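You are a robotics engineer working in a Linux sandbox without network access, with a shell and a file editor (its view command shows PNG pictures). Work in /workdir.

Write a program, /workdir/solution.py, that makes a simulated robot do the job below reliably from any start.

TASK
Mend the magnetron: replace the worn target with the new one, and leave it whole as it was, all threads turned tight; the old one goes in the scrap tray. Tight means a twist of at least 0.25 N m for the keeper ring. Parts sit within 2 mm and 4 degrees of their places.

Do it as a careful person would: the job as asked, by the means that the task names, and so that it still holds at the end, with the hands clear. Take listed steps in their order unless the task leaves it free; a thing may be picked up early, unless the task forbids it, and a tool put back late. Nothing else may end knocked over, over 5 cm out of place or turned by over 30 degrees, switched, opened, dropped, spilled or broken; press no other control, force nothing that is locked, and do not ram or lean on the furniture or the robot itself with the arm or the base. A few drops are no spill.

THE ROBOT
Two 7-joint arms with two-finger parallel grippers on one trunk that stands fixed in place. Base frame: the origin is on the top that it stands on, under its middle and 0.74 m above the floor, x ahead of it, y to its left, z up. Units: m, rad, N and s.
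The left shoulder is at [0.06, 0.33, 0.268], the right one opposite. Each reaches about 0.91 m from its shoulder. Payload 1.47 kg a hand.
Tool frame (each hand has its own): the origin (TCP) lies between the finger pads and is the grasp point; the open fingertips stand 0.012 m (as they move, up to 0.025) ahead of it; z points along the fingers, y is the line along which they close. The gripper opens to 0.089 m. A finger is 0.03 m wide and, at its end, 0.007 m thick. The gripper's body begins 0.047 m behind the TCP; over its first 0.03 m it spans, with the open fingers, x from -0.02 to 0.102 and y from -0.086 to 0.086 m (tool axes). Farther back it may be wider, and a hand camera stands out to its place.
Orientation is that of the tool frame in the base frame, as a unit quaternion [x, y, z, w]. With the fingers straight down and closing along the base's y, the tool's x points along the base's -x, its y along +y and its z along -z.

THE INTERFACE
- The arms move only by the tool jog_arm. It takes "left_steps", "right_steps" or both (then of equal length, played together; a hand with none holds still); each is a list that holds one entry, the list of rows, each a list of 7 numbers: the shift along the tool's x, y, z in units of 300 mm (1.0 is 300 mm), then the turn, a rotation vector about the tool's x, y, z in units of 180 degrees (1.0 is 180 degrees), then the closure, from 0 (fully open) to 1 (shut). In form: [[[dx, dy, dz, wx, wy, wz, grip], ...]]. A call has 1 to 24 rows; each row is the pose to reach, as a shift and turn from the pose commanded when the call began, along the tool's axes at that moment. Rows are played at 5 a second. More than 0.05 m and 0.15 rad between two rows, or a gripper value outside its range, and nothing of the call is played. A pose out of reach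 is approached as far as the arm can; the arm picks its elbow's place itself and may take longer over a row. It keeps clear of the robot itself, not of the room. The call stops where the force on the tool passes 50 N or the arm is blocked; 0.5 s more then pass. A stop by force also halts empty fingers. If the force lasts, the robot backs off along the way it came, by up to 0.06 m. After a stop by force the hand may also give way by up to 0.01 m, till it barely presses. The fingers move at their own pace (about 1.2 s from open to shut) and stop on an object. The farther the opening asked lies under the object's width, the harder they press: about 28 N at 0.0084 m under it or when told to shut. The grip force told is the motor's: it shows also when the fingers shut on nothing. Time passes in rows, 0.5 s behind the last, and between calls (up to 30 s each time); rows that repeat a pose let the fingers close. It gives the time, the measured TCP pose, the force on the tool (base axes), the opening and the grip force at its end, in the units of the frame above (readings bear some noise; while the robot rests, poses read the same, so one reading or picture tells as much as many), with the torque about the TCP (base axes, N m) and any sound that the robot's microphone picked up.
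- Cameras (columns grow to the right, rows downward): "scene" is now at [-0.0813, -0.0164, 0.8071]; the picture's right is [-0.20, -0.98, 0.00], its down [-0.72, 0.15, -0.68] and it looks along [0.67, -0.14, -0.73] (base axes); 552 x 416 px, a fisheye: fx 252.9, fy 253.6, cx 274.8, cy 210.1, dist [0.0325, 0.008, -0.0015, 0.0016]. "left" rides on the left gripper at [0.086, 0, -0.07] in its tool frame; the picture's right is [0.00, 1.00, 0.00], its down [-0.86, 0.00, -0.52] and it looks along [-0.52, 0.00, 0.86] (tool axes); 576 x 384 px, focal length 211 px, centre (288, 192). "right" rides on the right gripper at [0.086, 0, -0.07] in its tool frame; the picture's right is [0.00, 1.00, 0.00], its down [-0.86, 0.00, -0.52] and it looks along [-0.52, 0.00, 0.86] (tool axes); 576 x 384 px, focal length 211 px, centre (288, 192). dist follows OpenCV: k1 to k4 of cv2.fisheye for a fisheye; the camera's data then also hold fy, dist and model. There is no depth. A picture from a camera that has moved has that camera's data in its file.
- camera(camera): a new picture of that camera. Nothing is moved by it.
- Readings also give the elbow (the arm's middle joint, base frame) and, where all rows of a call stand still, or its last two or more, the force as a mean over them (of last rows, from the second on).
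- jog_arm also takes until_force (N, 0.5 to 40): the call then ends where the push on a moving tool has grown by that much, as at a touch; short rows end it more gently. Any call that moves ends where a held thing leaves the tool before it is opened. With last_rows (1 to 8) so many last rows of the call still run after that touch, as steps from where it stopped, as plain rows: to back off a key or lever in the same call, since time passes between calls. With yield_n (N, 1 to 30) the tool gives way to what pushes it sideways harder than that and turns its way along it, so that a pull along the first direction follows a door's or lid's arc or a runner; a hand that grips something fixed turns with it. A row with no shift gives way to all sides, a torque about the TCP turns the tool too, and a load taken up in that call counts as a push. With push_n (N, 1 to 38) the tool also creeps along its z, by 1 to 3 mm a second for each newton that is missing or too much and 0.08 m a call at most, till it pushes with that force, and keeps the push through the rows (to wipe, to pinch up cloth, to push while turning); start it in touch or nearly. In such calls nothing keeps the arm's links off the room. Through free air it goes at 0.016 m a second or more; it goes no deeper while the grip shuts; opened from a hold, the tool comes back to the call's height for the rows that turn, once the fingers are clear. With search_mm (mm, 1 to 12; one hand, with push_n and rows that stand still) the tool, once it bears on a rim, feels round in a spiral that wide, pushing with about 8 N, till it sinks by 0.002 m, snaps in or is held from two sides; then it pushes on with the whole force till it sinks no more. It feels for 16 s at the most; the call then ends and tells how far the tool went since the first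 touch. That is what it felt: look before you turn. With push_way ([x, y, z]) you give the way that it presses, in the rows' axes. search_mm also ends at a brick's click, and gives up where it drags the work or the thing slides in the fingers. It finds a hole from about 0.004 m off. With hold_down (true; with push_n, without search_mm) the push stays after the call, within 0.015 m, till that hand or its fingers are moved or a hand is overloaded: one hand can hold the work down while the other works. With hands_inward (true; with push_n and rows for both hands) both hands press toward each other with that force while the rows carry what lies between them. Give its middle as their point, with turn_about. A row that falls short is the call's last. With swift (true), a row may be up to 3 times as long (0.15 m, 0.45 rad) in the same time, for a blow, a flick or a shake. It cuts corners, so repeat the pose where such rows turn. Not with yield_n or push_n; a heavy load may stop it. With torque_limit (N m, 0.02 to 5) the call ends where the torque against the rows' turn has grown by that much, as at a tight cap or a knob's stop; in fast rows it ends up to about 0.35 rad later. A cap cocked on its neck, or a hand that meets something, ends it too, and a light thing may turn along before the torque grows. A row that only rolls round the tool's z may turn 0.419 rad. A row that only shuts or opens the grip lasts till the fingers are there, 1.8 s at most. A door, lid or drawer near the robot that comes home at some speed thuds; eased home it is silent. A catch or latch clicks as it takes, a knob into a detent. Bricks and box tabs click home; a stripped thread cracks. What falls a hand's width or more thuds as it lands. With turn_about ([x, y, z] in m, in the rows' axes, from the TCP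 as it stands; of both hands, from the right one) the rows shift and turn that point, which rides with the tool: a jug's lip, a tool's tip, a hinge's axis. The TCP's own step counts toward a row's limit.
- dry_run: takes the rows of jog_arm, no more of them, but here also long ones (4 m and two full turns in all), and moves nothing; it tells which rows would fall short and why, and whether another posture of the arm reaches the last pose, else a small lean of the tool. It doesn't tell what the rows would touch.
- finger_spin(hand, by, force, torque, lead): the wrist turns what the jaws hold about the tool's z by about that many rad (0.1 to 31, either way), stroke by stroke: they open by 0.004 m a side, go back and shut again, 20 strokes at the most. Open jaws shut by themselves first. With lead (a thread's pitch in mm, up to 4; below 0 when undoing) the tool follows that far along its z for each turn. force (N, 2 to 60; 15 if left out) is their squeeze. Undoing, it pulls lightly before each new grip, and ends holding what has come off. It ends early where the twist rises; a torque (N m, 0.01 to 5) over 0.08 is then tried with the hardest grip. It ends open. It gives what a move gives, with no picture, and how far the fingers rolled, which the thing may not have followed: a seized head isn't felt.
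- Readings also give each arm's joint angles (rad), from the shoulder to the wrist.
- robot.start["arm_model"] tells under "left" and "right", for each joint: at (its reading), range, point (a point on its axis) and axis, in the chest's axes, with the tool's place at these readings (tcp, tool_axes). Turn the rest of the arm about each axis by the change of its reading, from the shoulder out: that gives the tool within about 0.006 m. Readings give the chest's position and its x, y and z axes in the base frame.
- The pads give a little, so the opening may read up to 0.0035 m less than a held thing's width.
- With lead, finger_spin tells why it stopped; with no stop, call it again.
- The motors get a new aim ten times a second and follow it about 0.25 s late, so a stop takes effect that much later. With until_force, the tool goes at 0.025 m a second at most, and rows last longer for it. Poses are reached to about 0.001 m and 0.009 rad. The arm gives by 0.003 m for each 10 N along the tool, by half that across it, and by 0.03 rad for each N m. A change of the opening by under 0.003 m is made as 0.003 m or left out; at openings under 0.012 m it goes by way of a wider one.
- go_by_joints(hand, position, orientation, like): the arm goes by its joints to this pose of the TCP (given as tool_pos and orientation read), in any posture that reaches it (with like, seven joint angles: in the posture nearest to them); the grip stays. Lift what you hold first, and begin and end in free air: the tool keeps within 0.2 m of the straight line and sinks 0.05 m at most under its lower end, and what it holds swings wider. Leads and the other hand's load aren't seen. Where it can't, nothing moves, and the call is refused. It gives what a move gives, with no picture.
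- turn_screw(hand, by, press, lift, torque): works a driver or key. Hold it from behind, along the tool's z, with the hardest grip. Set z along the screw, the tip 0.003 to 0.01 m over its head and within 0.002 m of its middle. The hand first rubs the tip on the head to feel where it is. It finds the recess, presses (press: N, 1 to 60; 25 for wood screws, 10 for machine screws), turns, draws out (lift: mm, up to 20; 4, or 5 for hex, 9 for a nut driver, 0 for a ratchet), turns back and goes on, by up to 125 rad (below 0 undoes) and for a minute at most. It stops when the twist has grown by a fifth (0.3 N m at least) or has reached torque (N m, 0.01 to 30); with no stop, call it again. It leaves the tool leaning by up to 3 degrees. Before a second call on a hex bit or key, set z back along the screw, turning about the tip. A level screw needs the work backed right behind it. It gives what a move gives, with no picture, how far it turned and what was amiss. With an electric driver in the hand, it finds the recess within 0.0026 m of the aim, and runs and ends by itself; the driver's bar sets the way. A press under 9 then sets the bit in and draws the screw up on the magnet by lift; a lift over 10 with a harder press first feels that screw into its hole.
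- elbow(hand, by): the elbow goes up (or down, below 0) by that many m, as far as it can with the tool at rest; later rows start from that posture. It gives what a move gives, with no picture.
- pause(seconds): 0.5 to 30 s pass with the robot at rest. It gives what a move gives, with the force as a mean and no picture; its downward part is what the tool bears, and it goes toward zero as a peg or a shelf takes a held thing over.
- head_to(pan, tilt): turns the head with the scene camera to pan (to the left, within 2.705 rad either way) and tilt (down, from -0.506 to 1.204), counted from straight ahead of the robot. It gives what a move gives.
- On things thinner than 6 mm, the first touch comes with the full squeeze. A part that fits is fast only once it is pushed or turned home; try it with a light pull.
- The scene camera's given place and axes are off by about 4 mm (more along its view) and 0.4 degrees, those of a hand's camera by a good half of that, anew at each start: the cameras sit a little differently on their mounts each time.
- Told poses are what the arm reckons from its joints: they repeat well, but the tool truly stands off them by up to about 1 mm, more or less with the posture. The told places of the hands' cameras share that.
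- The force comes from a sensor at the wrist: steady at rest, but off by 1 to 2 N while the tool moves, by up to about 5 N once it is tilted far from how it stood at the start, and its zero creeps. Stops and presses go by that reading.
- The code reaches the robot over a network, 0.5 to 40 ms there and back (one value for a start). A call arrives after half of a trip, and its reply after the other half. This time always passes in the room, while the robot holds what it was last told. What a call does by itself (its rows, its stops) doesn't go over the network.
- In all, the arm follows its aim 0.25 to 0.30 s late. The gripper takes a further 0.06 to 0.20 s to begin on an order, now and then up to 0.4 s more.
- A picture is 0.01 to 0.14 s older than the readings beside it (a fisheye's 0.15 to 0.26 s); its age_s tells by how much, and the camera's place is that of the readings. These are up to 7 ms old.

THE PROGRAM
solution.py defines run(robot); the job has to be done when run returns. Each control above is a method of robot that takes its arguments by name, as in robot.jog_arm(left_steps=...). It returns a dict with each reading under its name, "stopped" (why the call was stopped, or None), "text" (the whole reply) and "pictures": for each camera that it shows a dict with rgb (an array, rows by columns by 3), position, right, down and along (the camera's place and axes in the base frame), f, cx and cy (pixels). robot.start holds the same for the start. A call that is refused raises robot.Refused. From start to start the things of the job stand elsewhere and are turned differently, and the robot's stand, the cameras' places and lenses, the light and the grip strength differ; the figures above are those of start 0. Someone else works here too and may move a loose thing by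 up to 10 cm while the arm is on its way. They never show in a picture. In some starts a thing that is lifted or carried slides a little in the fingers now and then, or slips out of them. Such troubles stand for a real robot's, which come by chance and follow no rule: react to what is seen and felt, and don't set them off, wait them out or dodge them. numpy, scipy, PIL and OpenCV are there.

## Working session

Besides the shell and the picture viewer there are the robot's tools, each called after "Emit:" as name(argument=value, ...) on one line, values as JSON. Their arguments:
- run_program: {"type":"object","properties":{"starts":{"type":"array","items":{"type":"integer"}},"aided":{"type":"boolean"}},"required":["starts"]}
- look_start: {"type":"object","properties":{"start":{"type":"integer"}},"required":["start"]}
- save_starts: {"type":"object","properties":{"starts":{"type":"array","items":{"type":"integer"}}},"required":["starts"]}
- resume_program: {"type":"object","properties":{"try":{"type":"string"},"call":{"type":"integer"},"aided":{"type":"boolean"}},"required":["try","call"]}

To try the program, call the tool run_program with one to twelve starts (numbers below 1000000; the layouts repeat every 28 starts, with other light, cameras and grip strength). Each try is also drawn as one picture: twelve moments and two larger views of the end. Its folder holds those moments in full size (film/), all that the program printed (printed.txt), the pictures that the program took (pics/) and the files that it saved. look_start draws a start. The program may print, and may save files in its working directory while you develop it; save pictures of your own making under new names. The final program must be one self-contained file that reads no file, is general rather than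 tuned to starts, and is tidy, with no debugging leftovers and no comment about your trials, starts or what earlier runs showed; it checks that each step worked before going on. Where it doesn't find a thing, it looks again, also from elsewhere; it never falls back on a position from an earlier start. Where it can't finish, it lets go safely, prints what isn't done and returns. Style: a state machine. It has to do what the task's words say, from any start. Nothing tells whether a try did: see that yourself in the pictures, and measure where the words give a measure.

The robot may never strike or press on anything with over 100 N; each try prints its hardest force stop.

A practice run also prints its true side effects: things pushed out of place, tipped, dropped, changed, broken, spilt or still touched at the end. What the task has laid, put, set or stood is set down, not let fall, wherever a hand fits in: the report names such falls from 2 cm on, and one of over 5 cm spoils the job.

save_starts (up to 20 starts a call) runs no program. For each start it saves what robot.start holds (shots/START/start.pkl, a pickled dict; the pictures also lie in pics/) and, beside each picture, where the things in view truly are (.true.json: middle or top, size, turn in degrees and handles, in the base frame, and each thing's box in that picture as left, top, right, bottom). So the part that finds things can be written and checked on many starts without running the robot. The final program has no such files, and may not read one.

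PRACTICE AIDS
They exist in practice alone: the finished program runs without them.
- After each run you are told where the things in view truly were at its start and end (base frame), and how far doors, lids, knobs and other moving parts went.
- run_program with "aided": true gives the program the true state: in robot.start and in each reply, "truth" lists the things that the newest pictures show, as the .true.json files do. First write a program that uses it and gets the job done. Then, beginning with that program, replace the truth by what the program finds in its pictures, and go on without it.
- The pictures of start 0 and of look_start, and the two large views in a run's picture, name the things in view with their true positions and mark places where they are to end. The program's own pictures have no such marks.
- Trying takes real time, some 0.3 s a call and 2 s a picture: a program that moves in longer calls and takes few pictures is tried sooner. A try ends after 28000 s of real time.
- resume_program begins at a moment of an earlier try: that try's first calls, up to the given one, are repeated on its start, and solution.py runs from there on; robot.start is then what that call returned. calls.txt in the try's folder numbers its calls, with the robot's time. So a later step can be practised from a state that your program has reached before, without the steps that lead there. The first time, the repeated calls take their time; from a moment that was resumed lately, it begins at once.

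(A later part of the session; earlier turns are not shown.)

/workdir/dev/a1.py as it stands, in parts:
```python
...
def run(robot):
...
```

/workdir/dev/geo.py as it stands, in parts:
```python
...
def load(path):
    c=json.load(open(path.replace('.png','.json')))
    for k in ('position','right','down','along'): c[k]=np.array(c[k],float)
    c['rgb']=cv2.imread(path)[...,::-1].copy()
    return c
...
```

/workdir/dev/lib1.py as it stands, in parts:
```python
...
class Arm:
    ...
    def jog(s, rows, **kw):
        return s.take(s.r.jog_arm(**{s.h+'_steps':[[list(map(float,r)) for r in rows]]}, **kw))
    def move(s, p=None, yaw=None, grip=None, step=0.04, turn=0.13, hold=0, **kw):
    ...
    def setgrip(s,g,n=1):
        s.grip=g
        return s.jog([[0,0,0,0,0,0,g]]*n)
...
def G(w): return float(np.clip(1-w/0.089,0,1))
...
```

```bash
cd /workdir; ls runs/019_start1 | head -100 | tr '\n' ' '; echo; cut -c1-200 runs/019_start1/printed.txt | head -90
```

```text
calls.txt film film.png k01.pkl k02.pkl k03.pkl k04.pkl k05.pkl k06.pkl k07.pkl k08.pkl k09.pkl k10.pkl k11.pkl k12.pkl k13.pkl k14.pkl k15.pkl k16.pkl k17.pkl k18.pkl k19.pkl k20.pkl k21.pkl k22.pkl k23.pkl k24.pkl k25.pkl k26.pkl k27.pkl k28.pkl k29.pkl k30.pkl k31.pkl k32.pkl k33.pkl k34.pkl k35.pkl k36.pkl k37.pkl k38.pkl k39.pkl k40.pkl k41.pkl k42.pkl k43.pkl k44.pkl k45.pkl k46.pkl k47.pkl k48.pkl k49.pkl pics printed.txt solution.py 
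left      t=2.6 p=[0.4996 0.1803 0.4002] yaw=6.281 tilt=[0.    0.004] w=0.0889 ff=0.2 F=[-0.2  0.4 -0.5] M=[-0.04 -0.05  0.  ] q=[ 0.4  -0.02 -0.08  1.57  0.    1.59 -2.82] 
survey    t=4.8 p=[ 0.5002 -0.2797  0.2996] yaw=1.571 tilt=[ 0.003 -0.   ] w=0.0889 ff=0.0 F=[ 0.2 -0.1  0. ] M=[0.01 0.03 0.  ] q=[-1.4  -0.55  1.22  1.94  0.52  1.44  1.26] 
calib     t=20.8 p=[ 0.5095 -0.2297  0.1505] yaw=4.695 tilt=[-0.    -0.003] w=0.0889 ff=0.0 F=[ 0.   0.  -0.1] M=[0. 0. 0.] q=[-1.85 -0.14  2.05  2.2   0.16  0.89 -1.46] 
   10 grip dust cover dust cover rel [ -0.2  -0.1 -23.5] tilt 0 w 0.022 Fz 0.0 t 32.7
   11 pre dust cover dust cover rel [ -0.5  -0.5 -23.4] tilt 0 w 0.022 Fz -0.4 t 38.6
   12 hover dust cover dust cover rel [ -0.4  -0.5 -24.3] tilt 1 w 0.022 Fz -0.3 t 41.3
  touch dust cover -0.2 [ 0.3 -0.1 -0.2] [0.1 0.5] [-0.019 -0.475  0.822  3.004  0.672  0.578  1.728]
   13 after dust cover dust cover rel [  0.1  -0.3 -73.3] tilt 0 w 0.0374 Fz 0.4 t 45.3
   15 grip ground shield ground shield rel [ -0.4  -0.2 -19.8] tilt 0 w 0.058 Fz 0.1 t 55.0
   16 pre ground shield ground shield rel [  0.1   0.2 -20.4] tilt 0 w 0.058 Fz -0.7 t 60.7
   17 hover ground shield ground shield rel [  0.1  -0.3 -20. ] tilt 1 w 0.058 Fz -0.8 t 62.9
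  touch ground shield 0.0 [ 0.1 -0.2 -0.4] [ 0.2 -0.8] [-0.417 -0.017  1.044  2.651  0.051  0.497  2.154]
   18 after ground shield ground shield rel [ -0.2  -1.1 -70.6] tilt 0 w 0.0745 Fz -0.2 t 67.3
   20 grip keeper ring keeper ring rel [ -0.2   0.1 -16.7] tilt 0 w 0.0475 Fz 1.2 t 76.6
ff 27.3
  undo 0.0007 [ 5.5  0.7 -4.2]
  undo 0.0008 [ 5.8  1.  -6.1]
  undo 0.0006 [ 3.8 -1.5 -3. ]
  undo 0.0009 [ 2.4 -3.3 -4.8]
  undo 0.0006 [ 1.2  0.5 -5.9]
  undo 0.0007 [ 2.   0.1 -5.6]
  undo 0.0047 [ 0.1  0.3 -1. ]
  undo 0.0047 [ 0.6  2.6 -1. ]
  undo 0.0057 [-0.3  2.3 -0.7]
   21 pre keeper ring keeper ring rel [ -0.6   0.5 -23.7] tilt 0 w 0.0475 Fz -1.0 t 185.7
   22 hover keeper ring keeper ring rel [ -0.4   1.  -23.4] tilt 0 w 0.0475 Fz -0.9 t 187.9
  touch keeper ring 6.7 [-0.1  0.1  0.5] [0.1 0.2] [-0.07  -0.065  0.422  2.752  0.059  0.449  1.874]
   23 after keeper ring keeper ring rel [  0.1   0.9 -73.9] tilt 0 w 0.0641 Fz -0.3 t 191.2
   25 grip worn target worn target rel [ -0.1   0.1 -22.4] tilt 0 w 0.0328 Fz 0.1 t 202.7
   26 pre worn target worn target rel [ -0.5   0.  -23.6] tilt 0 w 0.0328 Fz -1.4 t 208.6
   27 hover worn target worn target rel [ -0.1   0.3 -22.9] tilt 0 w 0.0328 Fz -1.3 t 210.9
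  touch worn target 0.1 [-0.1  0.1  0.5] [0.3 0.2] [ 0.101  1.162  0.154  0.775 -0.154  1.213  1.789]
   28 after worn target worn target rel [ -0.6  -0.2 -72.2] tilt 0 w 0.0493 Fz 0.3 t 215.2
   30 grip new target new target rel [ -0.1  -0.1 -19.8] tilt 29 w 0.0328 Fz 14.7 t 224.5
   31 pre new target new target rel [  0.4  -0.6 -19.5] tilt 28 w 0.0328 Fz -1.2 t 231.6
   32 hover new target new target rel [  0.1  -0.1 -19.8] tilt 29 w 0.0328 Fz -1.1 t 233.5
  touch new target -1.0 [0.3 0.3 0.2] [-0.2 -0.1] [ 0.063  0.195  0.243  2.218 -0.063  0.733  1.92 ]
   33 after new target new target rel [  0.3  -0.5 -75.9] tilt 0 w 0.0493 Fz -0.1 t 237.7
   35 grip keeper ring keeper ring rel [ -0.1  -0.3 -15.5] tilt 0 w 0.0475 Fz 0.3 t 253.3
   36 pre keeper ring keeper ring rel [  0.1  -0.3 -15.4] tilt 0 w 0.0475 Fz -1.1 t 259.8
   37 hover keeper ring keeper ring rel [  0.1  -0.1 -15.7] tilt 0 w 0.0475 Fz -1.2 t 265.3
  touch keeper ring -0.2 [-0.4  0.3  0.2] [0.  0.2] [ 0.051  0.211  0.255  2.22  -0.08   0.716  1.929]
  do [-0.9  0.1  2.6] 0.8673310972955077
  do [-2.1  0.3  2.9] 0.9004511925214298
  do [-0.9 -1.6  2.8] 0.8933092231196209
  do [ 2.2 -1.   1.8] 0.8951120327766455
  do [-1.3 -0.1  2.6] 0.8933092231196209
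  do [ 2.2 -2.6  1.8] 0.9004511925214302
  do [-1.5 -2.1  3. ] 0.8977803661524182
  do [ 0.4 -0.2  0.1] 3.579147512140904
   38 seated ring keeper ring rel [ -0.3   0.3 -11.7] tilt 0 w 0.0598 Fz 0.0 t 356.0
   39 after keeper ring keeper ring rel [  0.7   0.9 -61.4] tilt 0 w 0.0637 Fz -0.2 t 372.8
TIGHT 0.017 the twist at the wrist rose to the torque asked for 5.0
   41 grip ground shield ground shield rel [  0.4   0.1 -20. ] tilt 0 w 0.058 Fz 0.2 t 383.9
   42 pre ground shield ground shield rel [ -0.4   0.5 -19.8] tilt 1 w 0.058 Fz -0.8 t 389.4
   43 hover ground shield ground shield rel [ -0.3   0.7 -20.4] tilt 0 w 0.058 Fz -0.5 t 398.9
  touch ground shield 0.1 [0.4 0.4 0.4] [0.5 0. ] [ 0.208  0.216  0.096  2.222 -0.03   0.705  1.894]
   44 after ground shield ground shield rel [  0.4  -0.5 -69.8] tilt 0 w 0.0745 Fz -0.2 t 407.0
   46 grip dust cover dust cover rel [ -0.5   0.3 -23.5] tilt 0 w 0.022 Fz 0.2 t 417.1
   47 pre dust cover dust cover rel [  0.1   0.6 -24. ] tilt 0 w 0.022 Fz -0.1 t 422.8
   48 hover dust cover dust cover rel [  0.1   0.1 -24.4] tilt 0 w 0.022 Fz -0.2 t 432.3
  touch dust cover 0.2 [0.  0.3 0.5] [ 0.5 -0.1] [ 0.15   0.152  0.155  2.196 -0.037  0.796  1.901]
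   49 after dust cover dust cover rel [  0.1  -0.1 -74.2] tilt 0 w 0.0374 Fz -0.1 t 436.6
END new target [0.509, -0.191, 0.07] -175.0 0
END ground shield [0.509, -0.19, 0.065] 0.0 0
END dust cover [0.509, -0.19, 0.095] 0.0 0
END scrap None 70.0 None
END magnetron [0.509, -0.19, 0.038] 7.0 0
END grey kit board [0.51, -0.13, 0.004] 0.0 0
END magnetron leaflet [0.613, 0.172, 0.133] 7.0 0
END scrap tray [0.763, -0.214, 0.022] 70.0 0
END keeper ring [0.509, -0.19, 0.07] -16.0 0
END worn target [0.763, -0.214, 0.019] 7.0 0
```

View /workdir/start0/pics/000_scene.png

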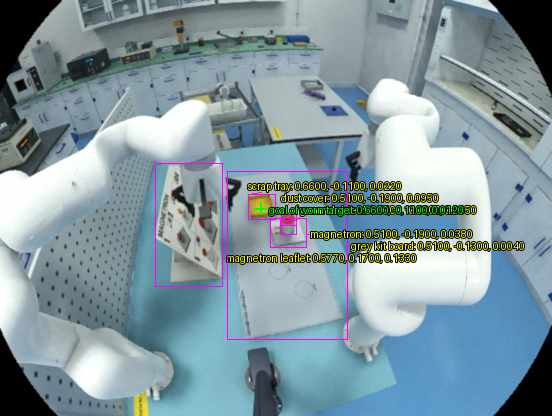

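```bash
cd /workdir; cat > dev/kview.py <<'E'
import sys,pickle,cv2,numpy as np
# kview.py out scale cols run k...
out,sc,cols=sys.argv[1],float(sys.argv[2]),int(sys.argv[3]); ims=[]; run=None; crop=None
for a in sys.argv[4:]:
    if ',' in a: crop=list(map(int,a.split(','))); continue
    if not a.isdigit(): run=a; continue
    tag,p,R,w,c,T=pickle.load(open(f'runs/{run}/k{int(a):02d}.pkl','rb'))
    im=np.ascontiguousarray(c['rgb'][...,::-1])
    if crop: im=im[crop[1]:crop[3],crop[0]:crop[2]]
    im=cv2.resize(im,None,fx=sc,fy=sc,interpolation=cv2.INTER_CUBIC)
    cv2.putText(im,f'{run[4:]} {a} {tag}',(3,14),0,0.5,(0,0,255),1); ims.append(im)
while len(ims)%cols: ims.append(ims[0]*0)
cv2.imwrite(out,np.vstack([np.hstack(ims[i:i+cols]) for i in range(0,len(ims),cols)]))
E
python dev/kview.py v/a.png 1 3 019_start1 1 2 3 4 5 6 7 8 9; python dev/kview.py v/b.png 1 3 019_start1 14 19 24 29 30 31 32 33 34
```

```text
(no output)
```

View /workdir/v/a.png

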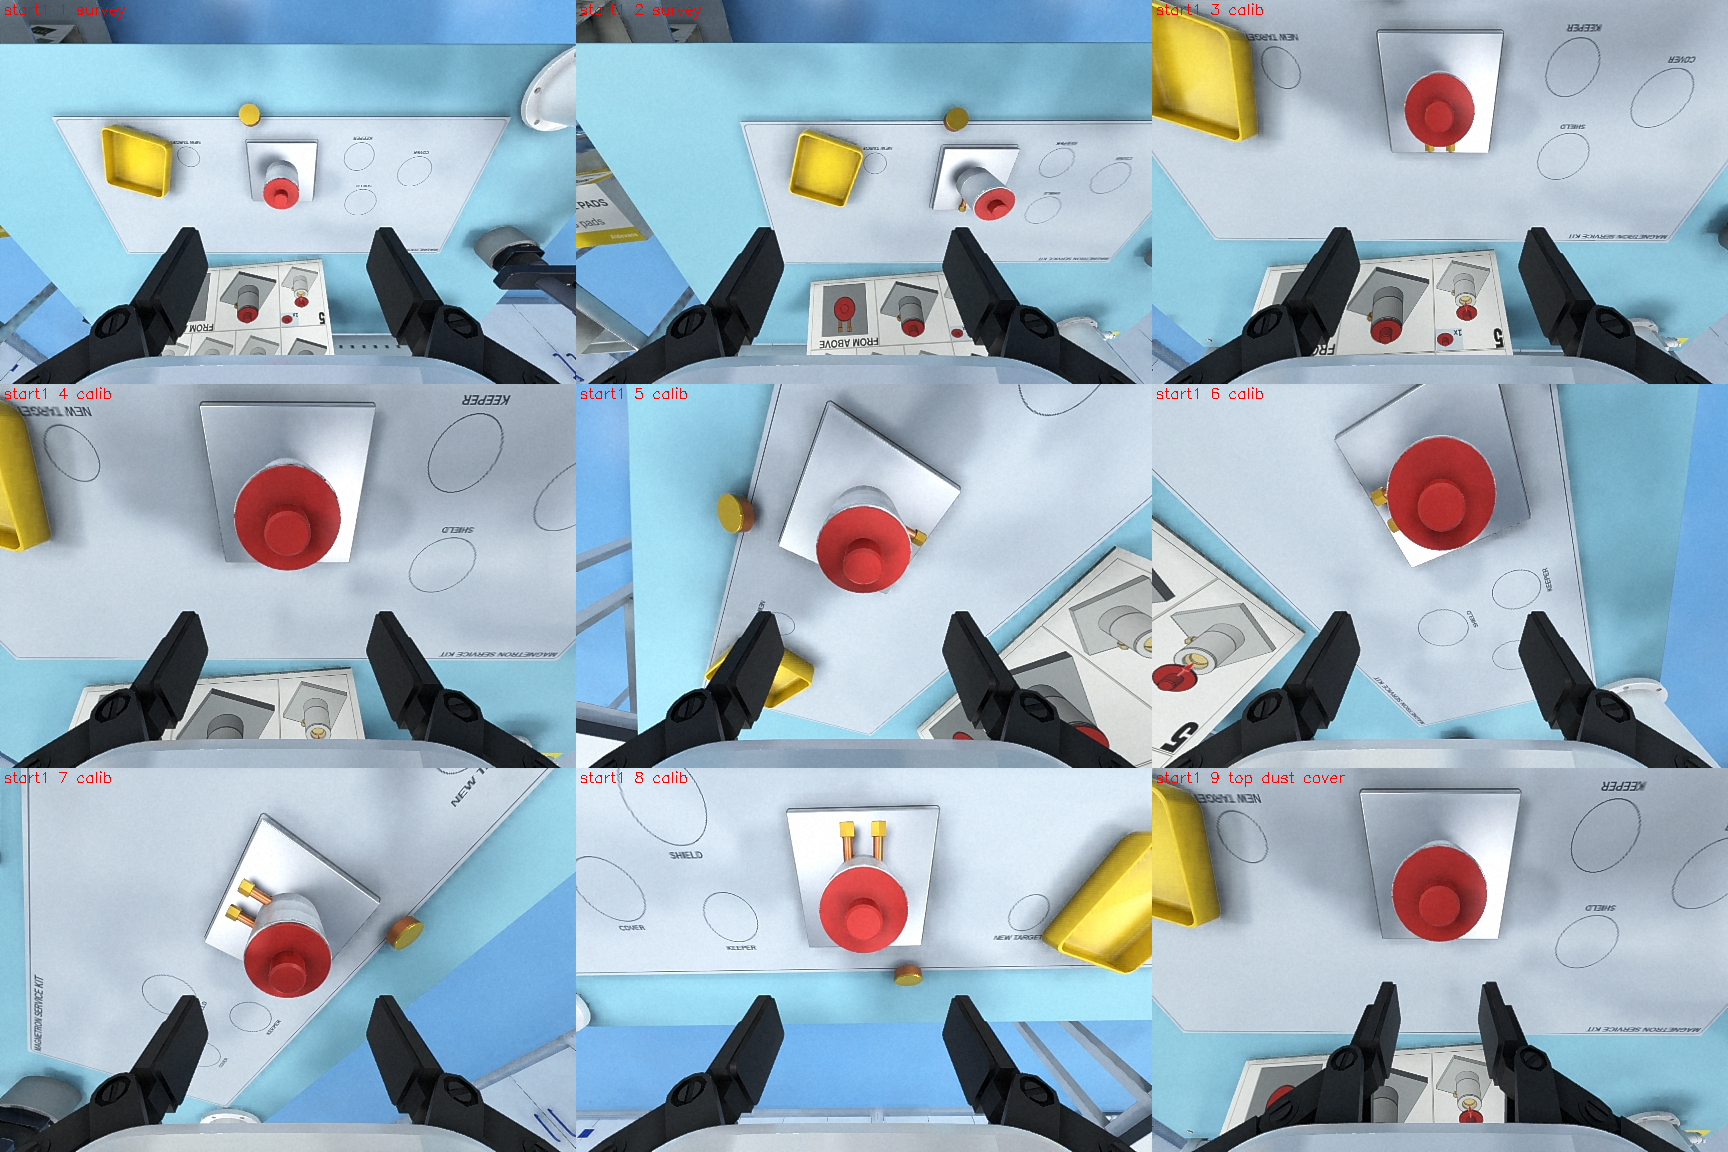

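View /workdir/v/b.png

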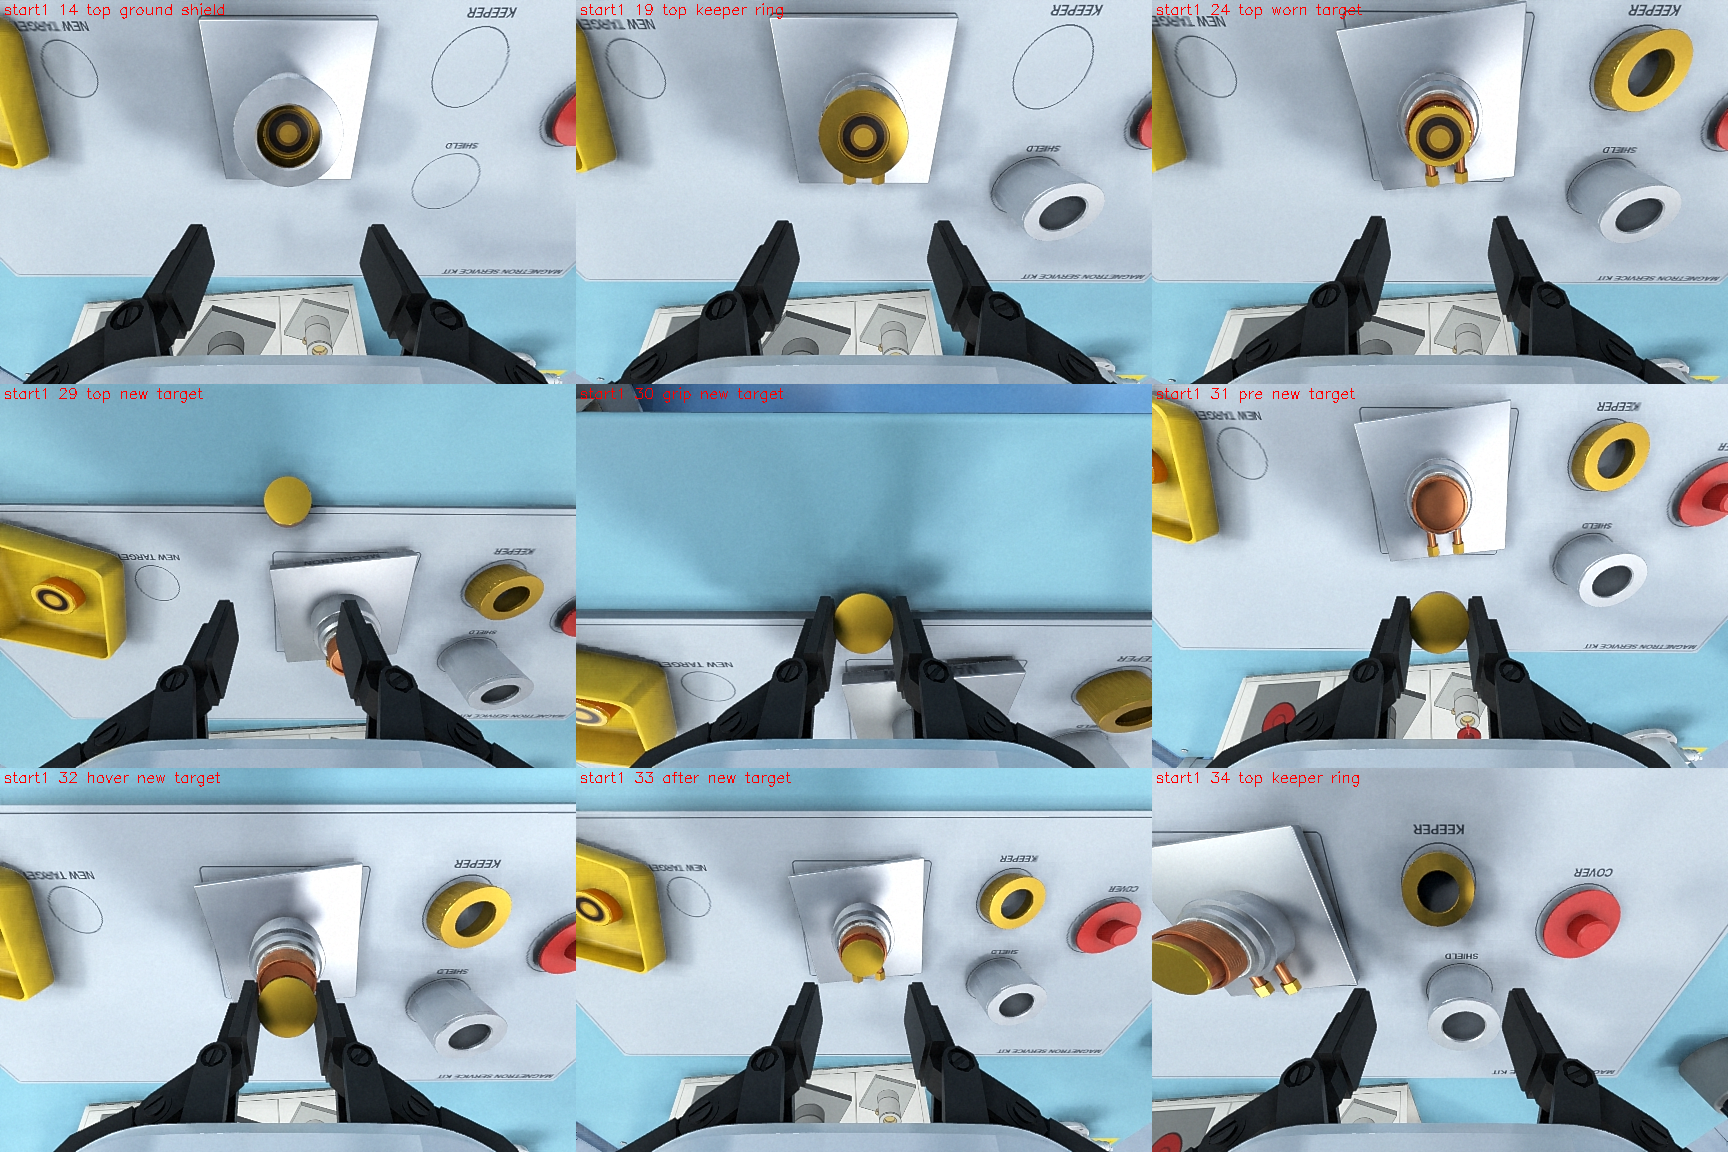

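```bash
cd /workdir; grep -H -E "MOVED|LOST|^ff|TIGHT|search" runs/019_*/printed.txt | cut -c1-170; for s in 4 19; do echo; grep -E "rel|touch" runs/019_start$s/printed.txt | cut -c1-110; done
python - <<'E'
import pickle,numpy as np
for s in range(28):
    st=pickle.load(open(f'shots/{s}/start.pkl','rb')); c=st['pictures']['right']
    from scipy.spatial.transform import Rotation as Rot
    R=Rot.from_quat(st['right_orientation']).as_matrix()
    print(s,sorted(set(c)-{'rgb','position','right','down','along','f','cx','cy'}),c['rgb'].shape,round(c['f'],1),c['cx'],c['cy'],np.round(R.T@(np.array(c['position'])-st['right_tool_pos']),4),np.round(R.T@c['along'],3))
E
```

```text
runs/019_start1/printed.txt:ff 27.3
runs/019_start1/printed.txt:TIGHT 0.017 the twist at the wrist rose to the torque asked for 5.0
runs/019_start12/printed.txt:ff 27.6
runs/019_start12/printed.txt:TIGHT 0.995 None 0.0
runs/019_start17/printed.txt:ff 27.5
runs/019_start17/printed.txt:TIGHT 0.157 the twist at the wrist rose to the torque asked for 11.0
runs/019_start19/printed.txt:ff 27.3
runs/019_start19/printed.txt:LOST keeper ring
runs/019_start4/printed.txt:ff 27.9
runs/019_start4/printed.txt:   MOVED scrap tray [0.66, -0.11, 0.022] [0.661, -0.115, 0.022] 0
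runs/019_start4/printed.txt:LOST worn target
runs/019_start9/printed.txt:ff 26.5
runs/019_start9/printed.txt:  search 0.4 [-0.7 -0.8] hand): it sank and bears again, or is held from two side
runs/019_start9/printed.txt:  search 0.0 [-0.1 -1.2] hand): it sank and bears again, or is held from two side
runs/019_start9/printed.txt:TIGHT 0.157 the twist at the wrist rose to the torque asked for 12.0

   10 grip dust cover dust cover rel [  0.1  -0.2 -23.6] tilt 0 w 0.0221 Fz 0.3 t 34.2
   11 pre dust cover dust cover rel [ -0.3   0.3 -24.3] tilt 1 w 0.0221 Fz -0.1 t 39.8
   12 hover dust cover dust cover rel [  0.4  -0.5 -24.9] tilt 0 w 0.0221 Fz 0.5 t 42.4
  touch dust cover 0.1 [-0.2  0.1  0.1] [ 0.3 -0.3] [-0.042 -0.485  0.848  2.998  0.686  0.592  1.716]
   13 after dust cover dust cover rel [  0.4   0.1 -74.2] tilt 0 w 0.0375 Fz 0.1 t 46.7
   15 grip ground shield ground shield rel [  0.1   0.1 -20.6] tilt 0 w 0.058 Fz 0.7 t 57.6
   16 pre ground shield ground shield rel [  0.4   0.8 -21.9] tilt 0 w 0.0577 Fz -0.7 t 63.3
   17 hover ground shield ground shield rel [  0.7   1.3 -21.8] tilt 0 w 0.0577 Fz -0.9 t 65.4
  touch ground shield 0.9 [ 1.1 -0.3  0.3] [-0.2  0.2] [-0.431 -0.026  1.066  2.651  0.044  0.503  2.161]
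   18 after ground shield ground shield rel [ -0.2   1.1 -71.6] tilt 0 w 0.0739 Fz -0.2 t 69.3
   20 grip keeper ring keeper ring rel [  0.2   0.1 -15.5] tilt 0 w 0.0476 Fz 1.0 t 77.6
   21 pre keeper ring keeper ring rel [  0.4  -0.6 -21.1] tilt 0 w 0.0468 Fz -0.4 t 165.6
   22 hover keeper ring keeper ring rel [  0.   -0.9 -21.4] tilt 0 w 0.0468 Fz -0.4 t 168.0
  touch keeper ring 5.8 [-0.7  0.3  0.7] [0.  0.1] [-0.166 -0.059  0.518  2.754  0.077  0.44   1.85 ]
   23 after keeper ring keeper ring rel [  0.5  -1.6 -71.3] tilt 0 w 0.0644 Fz 0.5 t 171.2
   25 grip worn target worn target rel [  0.3   0.2 -22. ] tilt 0 w 0.0328 Fz 1.0 t 177.7
   26 pre worn target worn target rel [   3.1   85.5 -129.2] tilt 0 w 0.0003 Fz 0.3 t 183.6

   10 grip dust cover dust cover rel [  0.   -0.1 -24.2] tilt 0 w 0.022 Fz 0.2 t 35.4
   11 pre dust cover dust cover rel [  0.4   0.1 -24.4] tilt 0 w 0.022 Fz -0.1 t 41.4
   12 hover dust cover dust cover rel [ -0.1  -0.7 -24.4] tilt 0 w 0.022 Fz 0.0 t 44.0
  touch dust cover -0.5 [-0.6 -0.3  1.2] [ 0.  -0.2] [-0.021 -0.478  0.827  3.002  0.663  0.581  1.74 ]
   13 after dust cover dust cover rel [  0.   -0.7 -73.9] tilt 0 w 0.0376 Fz 0.2 t 48.3
   15 grip ground shield ground shield rel [  0.4   0.  -20.5] tilt 0 w 0.058 Fz 0.4 t 59.4
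   16 pre ground shield ground shield rel [  0.2  -0.1 -20.4] tilt 0 w 0.058 Fz -0.5 t 65.0
   17 hover ground shield ground shield rel [  0.2   0.1 -20.5] tilt 0 w 0.058 Fz -0.7 t 67.2
  touch ground shield -0.1 [0.6 0.  0.3] [ 0.4 -0.2] [-0.4   -0.017  1.03   2.649  0.033  0.501  2.173]
   18 after ground shield ground shield rel [  0.5  -0.8 -70.6] tilt 0 w 0.0745 Fz 0.1 t 71.1
   20 grip keeper ring keeper ring rel [  0.2   0.9 -16.3] tilt 0 w 0.0477 Fz 1.9 t 79.5
   21 pre keeper ring keeper ring rel [  16.6   -3.1 -124.7] tilt 0 w 0.0144 Fz -0.2 t 172.8
0 ['age_s'] (384, 576, 3) 210.8 288.0 192.0 [ 0.0863  0.     -0.0703] [-0.517  0.001  0.856]
1 ['age_s'] (384, 576, 3) 210.8 288.0 192.0 [ 0.085   0.0004 -0.0703] [-0.517  0.001  0.856]
2 ['age_s'] (384, 576, 3) 210.8 288.0 192.0 [ 0.0867  0.0001 -0.0706] [-0.518 -0.     0.856]
3 ['age_s'] (384, 576, 3) 210.8 288.0 192.0 [ 0.0855 -0.0007 -0.0703] [-0.518 -0.     0.855]
4 ['age_s'] (384, 576, 3) 210.8 288.0 192.0 [ 0.086   0.0007 -0.0704] [-0.515 -0.001  0.857]
5 ['age_s'] (384, 576, 3) 210.8 288.0 192.0 [ 0.0852  0.0007 -0.0705] [-0.518 -0.     0.856]
6 ['age_s'] (384, 576, 3) 210.8 288.0 192.0 [ 0.0852  0.0007 -0.0707] [-0.518 -0.001  0.856]
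7 ['age_s'] (384, 576, 3) 210.8 288.0 192.0 [ 0.0858 -0.0006 -0.0706] [-0.518  0.001  0.856]
8 ['age_s'] (384, 576, 3) 210.8 288.0 192.0 [ 0.085   0.0003 -0.0704] [-0.518  0.001  0.855]
9 ['age_s'] (384, 576, 3) 210.8 288.0 192.0 [ 0.0864 -0.0003 -0.07  ] [-0.518  0.     0.856]
10 ['age_s'] (384, 576, 3) 210.8 288.0 192.0 [ 0.0864  0.0001 -0.0706] [-0.518 -0.     0.856]
11 ['age_s'] (384, 576, 3) 210.8 288.0 192.0 [ 0.0851 -0.     -0.0708] [-0.518  0.002  0.856]
12 ['age_s'] (384, 576, 3) 210.8 288.0 192.0 [ 0.0849 -0.0003 -0.0705] [-0.517  0.001  0.856]
13 ['age_s'] (384, 576, 3) 210.8 288.0 192.0 [ 0.0863 -0.0005 -0.0702] [-0.517  0.001  0.856]
14 ['age_s'] (384, 576, 3) 210.8 288.0 192.0 [ 0.0854  0.0008 -0.0708] [-0.518 -0.001  0.855]
15 ['age_s'] (384, 576, 3) 210.8 288.0 192.0 [ 0.0864 -0.0004 -0.0708] [-0.517  0.001  0.856]
16 ['age_s'] (384, 576, 3) 210.8 288.0 192.0 [ 0.0851  0.     -0.0705] [-0.517 -0.     0.856]
17 ['age_s'] (384, 576, 3) 210.8 288.0 192.0 [ 0.0862  0.0003 -0.0706] [-0.517 -0.001  0.856]
18 ['age_s'] (384, 576, 3) 210.8 288.0 192.0 [ 0.086   0.0006 -0.0704] [-0.518 -0.002  0.856]
19 ['age_s'] (384, 576, 3) 210.8 288.0 192.0 [ 0.0858 -0.0007 -0.0703] [-0.519 -0.001  0.855]
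20 ['age_s'] (384, 576, 3) 210.8 288.0 192.0 [ 0.0859  0.0009 -0.0706] [-0.517  0.001  0.856]
21 ['age_s'] (384, 576, 3) 210.8 288.0 192.0 [ 0.0858 -0.0008 -0.0707] [-0.518  0.001  0.856]
22 ['age_s'] (384, 576, 3) 210.8 288.0 192.0 [ 0.0851 -0.0006 -0.0707] [-0.518  0.001  0.856]
23 ['age_s'] (384, 576, 3) 210.8 288.0 192.0 [ 0.0863  0.0005 -0.0702] [-0.515  0.     0.857]
24 ['age_s'] (384, 576, 3) 210.8 288.0 192.0 [ 0.0852 -0.0009 -0.0705] [-0.517  0.     0.856]
25 ['age_s'] (384, 576, 3) 210.8 288.0 192.0 [ 0.0863 -0.0003 -0.0705] [-0.518 -0.     0.856]
26 ['age_s'] (384, 576, 3) 210.8 288.0 192.0 [ 0.0849 -0.0005 -0.0706] [-0.516  0.     0.856]
27 ['age_s'] (384, 576, 3) 210.8 288.0 192.0 [ 0.085  -0.0006 -0.0704] [-0.517 -0.     0.856]
```

```bash
cd /workdir; sed -n 75,112p runs/019_start1/calls.txt | cut -c1-150; grep -h -E "undo|pre keeper|grip keeper" runs/019_start{4,9,12,17,19}/printed.txt | cut -c1-90
```

```text
75 82.3 s jog_arm
76 85.1 s jog_arm
77 86.7 s jog_arm
78 91.8 s jog_arm
79 92.6 s jog_arm
80 94.5 s jog_arm
81 97.1 s jog_arm
82 98.7 s jog_arm
83 104.0 s jog_arm
84 105.9 s jog_arm
85 108.5 s jog_arm
86 110.1 s jog_arm
87 115.4 s jog_arm
88 116.8 s jog_arm
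89 119.4 s jog_arm
90 121.4 s jog_arm
91 126.5 s jog_arm
92 127.3 s jog_arm
93 129.2 s jog_arm
94 131.8 s jog_arm
95 133.4 s jog_arm
96 138.5 s jog_arm
97 139.3 s jog_arm
98 141.2 s jog_arm
99 143.8 s jog_arm
100 145.4 s jog_arm
101 150.7 s jog_arm
102 152.6 s jog_arm
103 155.2 s jog_arm
104 156.4 s jog_arm
105 161.7 s jog_arm
106 163.7 s jog_arm
107 166.3 s jog_arm
108 167.3 s jog_arm
109 172.6 s jog_arm
110 173.4 s jog_arm
111 175.2 s jog_arm
112 177.8 s jog_arm
   20 grip keeper ring keeper ring rel [  0.2   0.1 -15.5] tilt 0 w 0.0476 Fz 1.0 t 77.6
  undo 0.001 [ 0.1  3.6 -2.2]
  undo 0.0008 [-2.4 -0.7 -5.9]
  undo 0.0008 [-1.6  2.4 -5.4]
  undo 0.001 [-3.   2.6 -2.1]
  undo 0.0006 [-0.8  3.2 -2.8]
  undo 0.0007 [-2.6  2.  -2.7]
  undo 0.0071 [-0.4  1.  -0.9]
   21 pre keeper ring keeper ring rel [  0.4  -0.6 -21.1] tilt 0 w 0.0468 Fz -0.4 t 165.6
   20 grip keeper ring keeper ring rel [ -0.3  -0.3 -15.9] tilt 0 w 0.0475 Fz 0.8 t 80.4
  undo 0.0012 [ 6.9 -0.3 -3.3]
  undo 0.001 [ 6.4 -1.7 -2.7]
  undo 0.0012 [ 1.2 -3.2 -2.4]
  undo 0.001 [-2.6 -1.7 -3. ]
  undo 0.0013 [-3.3 -1.6 -2. ]
  undo 0.0011 [-1.1 -3.5 -3.6]
  undo 0.0062 [ 0.  -0.8 -0.6]
   21 pre keeper ring keeper ring rel [ -0.7   0.1 -14.9] tilt 0 w 0.0468 Fz -0.9 t 169.8
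   35 grip keeper ring keeper ring rel [  0.2   1.1 -15.7] tilt 0 w 0.0468 Fz 0.6 t 228.9
   36 pre keeper ring keeper ring rel [ -0.8   0.9 -16. ] tilt 1 w 0.0468 Fz -0.9 t 234.7
   20 grip keeper ring keeper ring rel [ -0.2   0.  -15.6] tilt 0 w 0.0477 Fz 0.2 t 76.7
  undo 0.0007 [-2.5 -2.1 -2.9]
  undo 0.0009 [-1.1 -3.  -4.9]
  undo 0.0011 [ 4.2  2.1 -3.5]
  undo 0.0008 [ 0.7 -0.2 -3. ]
  undo 0.0007 [ 2.5  1.9 -3.8]
  undo 0.0005 [-1.4 -2.5 -4.8]
  undo 0.0046 [-0.4  0.3 -1.1]
  undo 0.0061 [ 0.3  0.4 -2.5]
   21 pre keeper ring keeper ring rel [ -0.5   0.7 -23.2] tilt 0 w 0.0474 Fz -0.9 t 176.2
   35 grip keeper ring keeper ring rel [ -0.1   0.1 -15.7] tilt 0 w 0.0474 Fz 2.7 t 243.9
   36 pre keeper ring keeper ring rel [  0.3  -0.3 -15.9] tilt 0 w 0.0474 Fz -0.8 t 249.3
   20 grip keeper ring keeper ring rel [  0.3  -0.3 -15.9] tilt 0 w 0.0476 Fz 2.2 t 80.5
  undo 0.0003 [-3.2 -0.8 -4.4]
  undo 0.0004 [-3.  -2.2 -2.9]
  undo 0.0004 [ 0.2 -1.9 -4.7]
  undo 0.0003 [ 1.2 -2.  -4.3]
  undo 0.0004 [ 0.5  0.  -5.2]
  undo 0.0004 [-0.3  0.2 -2.3]
  undo 0.0065 [ 0.  -0.6 -0.7]
   21 pre keeper ring keeper ring rel [ -0.1  -1.  -15.7] tilt 1 w 0.0467 Fz -0.9 t 168.2
   35 grip keeper ring keeper ring rel [  0.6  -0.3 -15.8] tilt 0 w 0.0467 Fz 0.9 t 220.1
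   36 pre keeper ring keeper ring rel [ -0.3  -0.9 -15.9] tilt 0 w 0.0467 Fz -0.2 t 225.7
   20 grip keeper ring keeper ring rel [  0.2   0.9 -16.3] tilt 0 w 0.0477 Fz 1.9 t 79.5
  undo 0.0007 [-4.  -0.7 -2.2]
  undo 0.001 [ 0.2  0.8 -3.5]
  undo 0.0009 [ 0.5  0.8 -2.7]
  undo 0.0013 [ 0.8  0.9 -3.1]
  undo 0.0009 [ 0.1  0.3 -2.6]
  undo 0.0006 [ 0.4  0.6 -2.9]
  undo 0.0047 [ 0.2 -0.2 -0.9]
  undo 0.0079 [ 0.2  0.1 -1.1]
   21 pre keeper ring keeper ring rel [  16.6   -3.1 -124.7] tilt 0 w 0.0144 Fz -0.2 t 172
```

```bash
cd /workdir; python - <<'E'
import pickle
for s in (1,4,9,12,17,19):
    out=[]
    for k in range(1,50):
        try: tag,p,R,w,c,T=pickle.load(open(f'runs/019_start{s}/k{k:02d}.pkl','rb'))
        except: break
        m=[t for t in T if t['name']=='magnetron']
        if m:
            v=(m[0]['centre'][:2],m[0]['yaw'])
            if not out or out[-1][1]!=v: out.append((k,v))
    print(s,out)
E
cat > dev/e16.py <<'E'
def run(robot):
    a=Arm(robot,'right'); a.grip=1
    def tr(tag):
        T={t['name']:t for t in robot.camera(camera='right')['truth']}
        r=T['keeper ring']; print(tag,'tcp',np.round(a.p,4),'yaw',round(a.yaw,2),'ring',r['centre'],r['yaw'],r['tilt'],'mag',T['magnetron']['yaw'],'F',a.F,'M',a.M,a.w)
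    def turn(ang,n,**kw): a.jog([[0,0,0,0,0,ang*j/n/np.pi,1] for j in range(1,n+1)],**kw)
    tr('start'); p0=a.p.copy()
    for rep in range(3):
        for k in range(5):
            turn(-0.6,2,push_n=3.5,push_way=[0,0,-1]); tr('turn')
            if a.p[2]-p0[2]>0.0045: break
        a.setgrip(G(0.06)); tr('open'); a.move(p0,0.9); a.setgrip(1); tr('regrip')
E
cat dev/lib1.py dev/e16.py > solution.py
```

```text
1 [(1, ([0.51, -0.19], 0.0)), (21, ([0.509, -0.19], 7.0))]
4 [(1, ([0.51, -0.19], 0.0)), (21, ([0.509, -0.191], 1.0))]
9 [(1, ([0.56, -0.19], 0.0))]
12 [(1, ([0.51, -0.19], 0.0)), (21, ([0.51, -0.19], 3.0))]
17 [(1, ([0.56, -0.19], 0.0))]
19 [(1, ([0.51, -0.19], 0.0))]
```

Emit:
resume_program(try="019_start1", call=104, aided=true)

```text
start 1: the program ran to its end; ended at 200 s after 44 calls; force stops 0; side effects: sh keeper is still touched; picture: runs/020_start1/film.png
truly, at the start (base frame, m): new target middle [0.561, -0.293, 0.014], turned -175.0 degrees; ground shield middle [0.51, -0.19, 0.065], turned 0.0 degrees; dust cover middle [0.51, -0.19, 0.095], turned 0.0 degrees; scrap top [0.763, -0.214, 0.012], turned 70.0 degrees; magnetron leaflet middle [0.613, 0.172, 0.133], turned 7.0 degrees; grey kit board middle [0.51, -0.13, 0.004], turned 0.0 degrees; magnetron middle [0.51, -0.19, 0.038], turned 0.0 degrees
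truly, at the end (base frame, m): new target middle [0.561, -0.294, 0.013], turned -175.0 degrees; ground shield middle [0.35, -0.121, 0.031], turned 0.0 degrees; dust cover middle [0.26, -0.19, 0.021], turned 0.0 degrees; keeper ring middle [0.507, -0.191, 0.074], turned 178.0 degrees; worn target middle [0.507, -0.19, 0.071], turned 14.0 degrees; scrap top [0.763, -0.214, 0.012], turned 70.0 degrees; magnetron middle [0.507, -0.191, 0.038], turned 15.0 degrees; grey kit board middle [0.51, -0.13, 0.004], turned 0.0 degrees; scrap tray middle [0.763, -0.214, 0.022], turned 70.0 degrees; magnetron leaflet middle [0.613, 0.172, 0.133], turned 7.0 degrees
mag 0.0 F [0.  0.1 0.2] M [-0.07  0.04 -0.27] 0.0475
turn tcp [ 0.5099 -0.19    0.0994] yaw 5.1 ring [0.51, -0.19, 0.074] 124.0 0 mag 0.0 F [ 2.4 -0.1  0. ] M [-0.02  0.04 -0.2 ] 0.0468
turn tcp [ 0.5093 -0.1901  0.1012] yaw 5.68 ring [0.508, -0.189, 0.074] 128.0 0 mag 4.0 F [ 0.   1.2 -3.4] M [-0.07  0.04 -0.49] 0.0472
turn tcp [ 0.5102 -0.189   0.1023] yaw 6.3 ring [0.508, -0.189, 0.074] 128.0 0 mag 4.0 F [ 0.   2.6 -1. ] M [-0.06  0.05 -0.28] 0.0472
turn tcp [ 0.5072 -0.1893  0.1019] yaw 6.9 ring [0.506, -0.19, 0.074] 131.0 0 mag 7.0 F [-2.3  4.4 -4.6] M [-0.14 -0.09 -0.43] 0.0472
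open tcp [ 0.5073 -0.1892  0.1019] yaw 6.9 ring [0.506, -0.19, 0.074] 131.0 0 mag 7.0 F [0.1 0.3 0.1] M [-0.04  0.02  0.  ] 0.0598
regrip tcp [ 0.5081 -0.1874  0.0981] yaw 0.91 ring [0.506, -0.19, 0.074] 131.0 0 mag 7.0 F [-2.9  2.6  0.8] M [-0.03  0.02  0.  ] 0.0468
turn tcp [ 0.5061 -0.1897  0.0986] yaw 1.48 ring [0.506, -0.191, 0.074] 133.0 0 mag 9.0 F [-4.4  2.3 -2.2] M [ 0.02  0.15 -0.52] 0.0475
turn tcp [ 0.5062 -0.1916  0.0994] yaw 2.09 ring [0.506, -0.191, 0.074] 133.0 0 mag 9.0 F [-5.1 -1.2 -1.3] M [-0.06  0.14 -0.2 ] 0.0468
turn tcp [ 0.5085 -0.1918  0.1009] yaw 2.68 ring [0.506, -0.191, 0.074] 136.0 0 mag 12.0 F [-2.9 -2.9 -3.2] M [-0.05  0.05 -0.53] 0.0475
turn tcp [ 0.5099 -0.1902  0.1034] yaw 3.29 ring [0.506, -0.191, 0.074] 136.0 0 mag 13.0 F [ 0.2 -0.9 -1. ] M [-0.18 -0.01 -0.53] 0.0472
open tcp [ 0.5096 -0.1895  0.1037] yaw 3.3 ring [0.506, -0.191, 0.074] 136.0 0 mag 13.0 F [ 0.2  0.2 -0.1] M [-0.04  0.03 -0.01] 0.0605
regrip tcp [ 0.5083 -0.1886  0.0974] yaw 0.91 ring [0.506, -0.191, 0.074] 136.0 0 mag 13.0 F [-4.3  1.   1.8] M [-0.05  0.   -0.05] 0.0472
turn tcp [ 0.5069 -0.1889  0.0982] yaw 1.48 ring [0.506, -0.191, 0.074] 137.0 0 mag 13.0 F [-5.8  2.2 -0.7] M [ 0.02  0.1  -0.61] 0.0472
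turn tcp [ 0.5071 -0.1913  0.0997] yaw 2.1 ring [0.507, -0.191, 0.074] 138.0 0 mag 14.0 F [-3.8 -0.3 -2.3] M [-0.06  0.12 -0.35] 0.0472
turn tcp [ 0.5088 -0.1919  0.101 ] yaw 2.68 ring [0.507, -0.191, 0.074] 138.0 0 mag 15.0 F [-2.1 -1.5 -4.3] M [-0.04  0.04 -0.65] 0.0472
turn tcp [ 0.5108 -0.1895  0.105 ] yaw 3.3 ring [0.509, -0.19, 0.078] 174.0 2 mag 15.0 F [ 0.5  0.3 -0.1] M [-0.02  0.02 -0.01] 0.0472
open tcp [ 0.5096 -0.1901  0.1046] yaw 3.31 ring [0.507, -0.191, 0.074] 178.0 0 mag 15.0 F [ 0.1  0.3 -0.2] M [-0.05  0.04 -0.02] 0.0598
regrip tcp [ 0.5095 -0.1887  0.0979] yaw 0.9 ring [0.507, -0.191, 0.074] 178.0 0 mag 15.0 F [-1.4  2.6  0.3] M [ 0.04  0.09 -0.03] 0.0472
```

```bash
cd /workdir; cut -c1-170 runs/020_start1/printed.txt | head -8
```

```text
start tcp [ 0.51   -0.1897  0.0979] yaw 3.9 ring [0.51, -0.19, 0.074] 122.0 0 mag 0.0 F [0.  0.1 0. ] M [-0.03  0.02 -0.02] 0.0605
turn tcp [ 0.5101 -0.1902  0.098 ] yaw 4.5 ring [0.51, -0.19, 0.074] 124.0 0 mag 0.0 F [0.  0.1 0.2] M [-0.07  0.04 -0.27] 0.0475
turn tcp [ 0.5099 -0.19    0.0994] yaw 5.1 ring [0.51, -0.19, 0.074] 124.0 0 mag 0.0 F [ 2.4 -0.1  0. ] M [-0.02  0.04 -0.2 ] 0.0468
turn tcp [ 0.5093 -0.1901  0.1012] yaw 5.68 ring [0.508, -0.189, 0.074] 128.0 0 mag 4.0 F [ 0.   1.2 -3.4] M [-0.07  0.04 -0.49] 0.0472
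turn tcp [ 0.5102 -0.189   0.1023] yaw 6.3 ring [0.508, -0.189, 0.074] 128.0 0 mag 4.0 F [ 0.   2.6 -1. ] M [-0.06  0.05 -0.28] 0.0472
turn tcp [ 0.5072 -0.1893  0.1019] yaw 6.9 ring [0.506, -0.19, 0.074] 131.0 0 mag 7.0 F [-2.3  4.4 -4.6] M [-0.14 -0.09 -0.43] 0.0472
open tcp [ 0.5073 -0.1892  0.1019] yaw 6.9 ring [0.506, -0.19, 0.074] 131.0 0 mag 7.0 F [0.1 0.3 0.1] M [-0.04  0.02  0.  ] 0.0598
regrip tcp [ 0.5081 -0.1874  0.0981] yaw 0.91 ring [0.506, -0.19, 0.074] 131.0 0 mag 7.0 F [-2.9  2.6  0.8] M [-0.03  0.02  0.  ] 0.0468
```

```bash
cd /workdir; cat > dev/e17.py <<'E'
def run(robot):
    a=Arm(robot,'right')
    def tr(tag):
        T={t['name']:t for t in robot.camera(camera='right')['truth']}
        r=T['keeper ring']; print(tag,'tcp',np.round(a.p,4),'yaw',round(a.yaw,2),'ring',r['centre'],r['yaw'],r['tilt'],'mag',T['magnetron']['centre'],T['magnetron']['yaw'],'F',a.F,'M',a.M,a.w)
    def turn(ang,n,**kw): a.jog([[0,0,0,0,0,ang*j/n/np.pi,1] for j in range(1,n+1)],**kw)
    a.move([0.51,-0.19,0.092],2.0); a.setgrip(1); tr('start'); p0=a.p.copy()
    for k in range(7):
        a.move(p0+0.0012*(k+1)*Z,hold=2); tr('pull')
E
cat dev/lib1.py dev/e17.py > solution.py
```

```text
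(no output)
```

Emit:
resume_program(try="019_start1", call=104, aided=true)

```text
start 1: the program ran to its end; ended at 170 s after 17 calls; force stops 0; side effects: sh keeper is still touched; picture: runs/021_start1/film.png
truly, at the start (base frame, m): new target middle [0.561, -0.293, 0.014], turned -175.0 degrees; ground shield middle [0.51, -0.19, 0.065], turned 0.0 degrees; dust cover middle [0.51, -0.19, 0.095], turned 0.0 degrees; scrap top [0.763, -0.214, 0.012], turned 70.0 degrees; magnetron leaflet middle [0.613, 0.172, 0.133], turned 7.0 degrees; grey kit board middle [0.51, -0.13, 0.004], turned 0.0 degrees; magnetron middle [0.51, -0.19, 0.038], turned 0.0 degrees
truly, at the end (base frame, m): new target middle [0.561, -0.294, 0.013], turned -175.0 degrees; ground shield middle [0.35, -0.121, 0.031], turned 0.0 degrees; dust cover middle [0.26, -0.19, 0.021], turned 0.0 degrees; keeper ring middle [0.51, -0.19, 0.082], turned 122.0 degrees; worn target middle [0.51, -0.19, 0.071], turned 0.0 degrees; scrap top [0.763, -0.214, 0.012], turned 70.0 degrees; magnetron middle [0.51, -0.19, 0.038], turned 0.0 degrees; grey kit board middle [0.51, -0.13, 0.004], turned 0.0 degrees; scrap tray middle [0.763, -0.214, 0.022], turned 70.0 degrees; magnetron leaflet middle [0.613, 0.172, 0.133], turned 7.0 degrees
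start tcp [ 0.5101 -0.1907  0.0913] yaw 2.0 ring [0.51, -0.19, 0.074] 122.0 0 mag [0.51, -0.19, 0.038] 0.0 F [0.1 0.3 0.2] M [-0.05  0.02 -0.01] 0.0472
pull tcp [ 0.5101 -0.1907  0.0913] yaw 2.0 ring [0.51, -0.19, 0.074] 122.0 0 mag [0.51, -0.19, 0.038] 0.0 F [ 0.8  0.4 -2.6] M [-0.04 -0.03 -0.02] 0.0472
pull tcp [ 0.5098 -0.1908  0.0952] yaw 2.0 ring [0.509, -0.19, 0.078] 122.0 0 mag [0.51, -0.19, 0.038] 0.0 F [ 0.4  0.5 -1.2] M [-0.05  0.03 -0.01] 0.0472
pull tcp [ 0.5099 -0.1908  0.0952] yaw 2.0 ring [0.509, -0.19, 0.078] 122.0 0 mag [0.51, -0.19, 0.038] 0.0 F [ 0.1  0.3 -1. ] M [-0.04  0.03 -0.01] 0.0472
pull tcp [ 0.5103 -0.1903  0.0953] yaw 2.0 ring [0.51, -0.189, 0.078] 122.0 0 mag [0.51, -0.19, 0.038] 0.0 F [-0.1  0.2 -1. ] M [-0.02 -0.01  0.  ] 0.0472
pull tcp [ 0.5098 -0.1907  0.0978] yaw 2.0 ring [0.51, -0.19, 0.081] 122.0 0 mag [0.51, -0.19, 0.038] 0.0 F [ 0.3  0.3 -1.2] M [-0.05  0.05  0.  ] 0.0472
pull tcp [ 0.5106 -0.1906  0.0982] yaw 2.0 ring [0.51, -0.19, 0.081] 122.0 0 mag [0.51, -0.19, 0.038] 0.0 F [ 0.2  0.3 -1.1] M [-0.04  0.04  0.  ] 0.0472
pull tcp [ 0.5104 -0.1903  0.0999] yaw 2.0 ring [0.51, -0.19, 0.082] 122.0 0 mag [0.51, -0.19, 0.038] 0.0 F [ 0.1  0.2 -1.1] M [-0.02  0.01 -0.01] 0.0472
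```

```bash
cd /workdir; python dev/kview.py v/a.png 1.0 4 88,0,488,300 019_start4 1 11 14 16 019_start9 1 16 21 31 019_start12 1 29 36 40 019_start17 2 42 47 49
```

```text
(no output)
```

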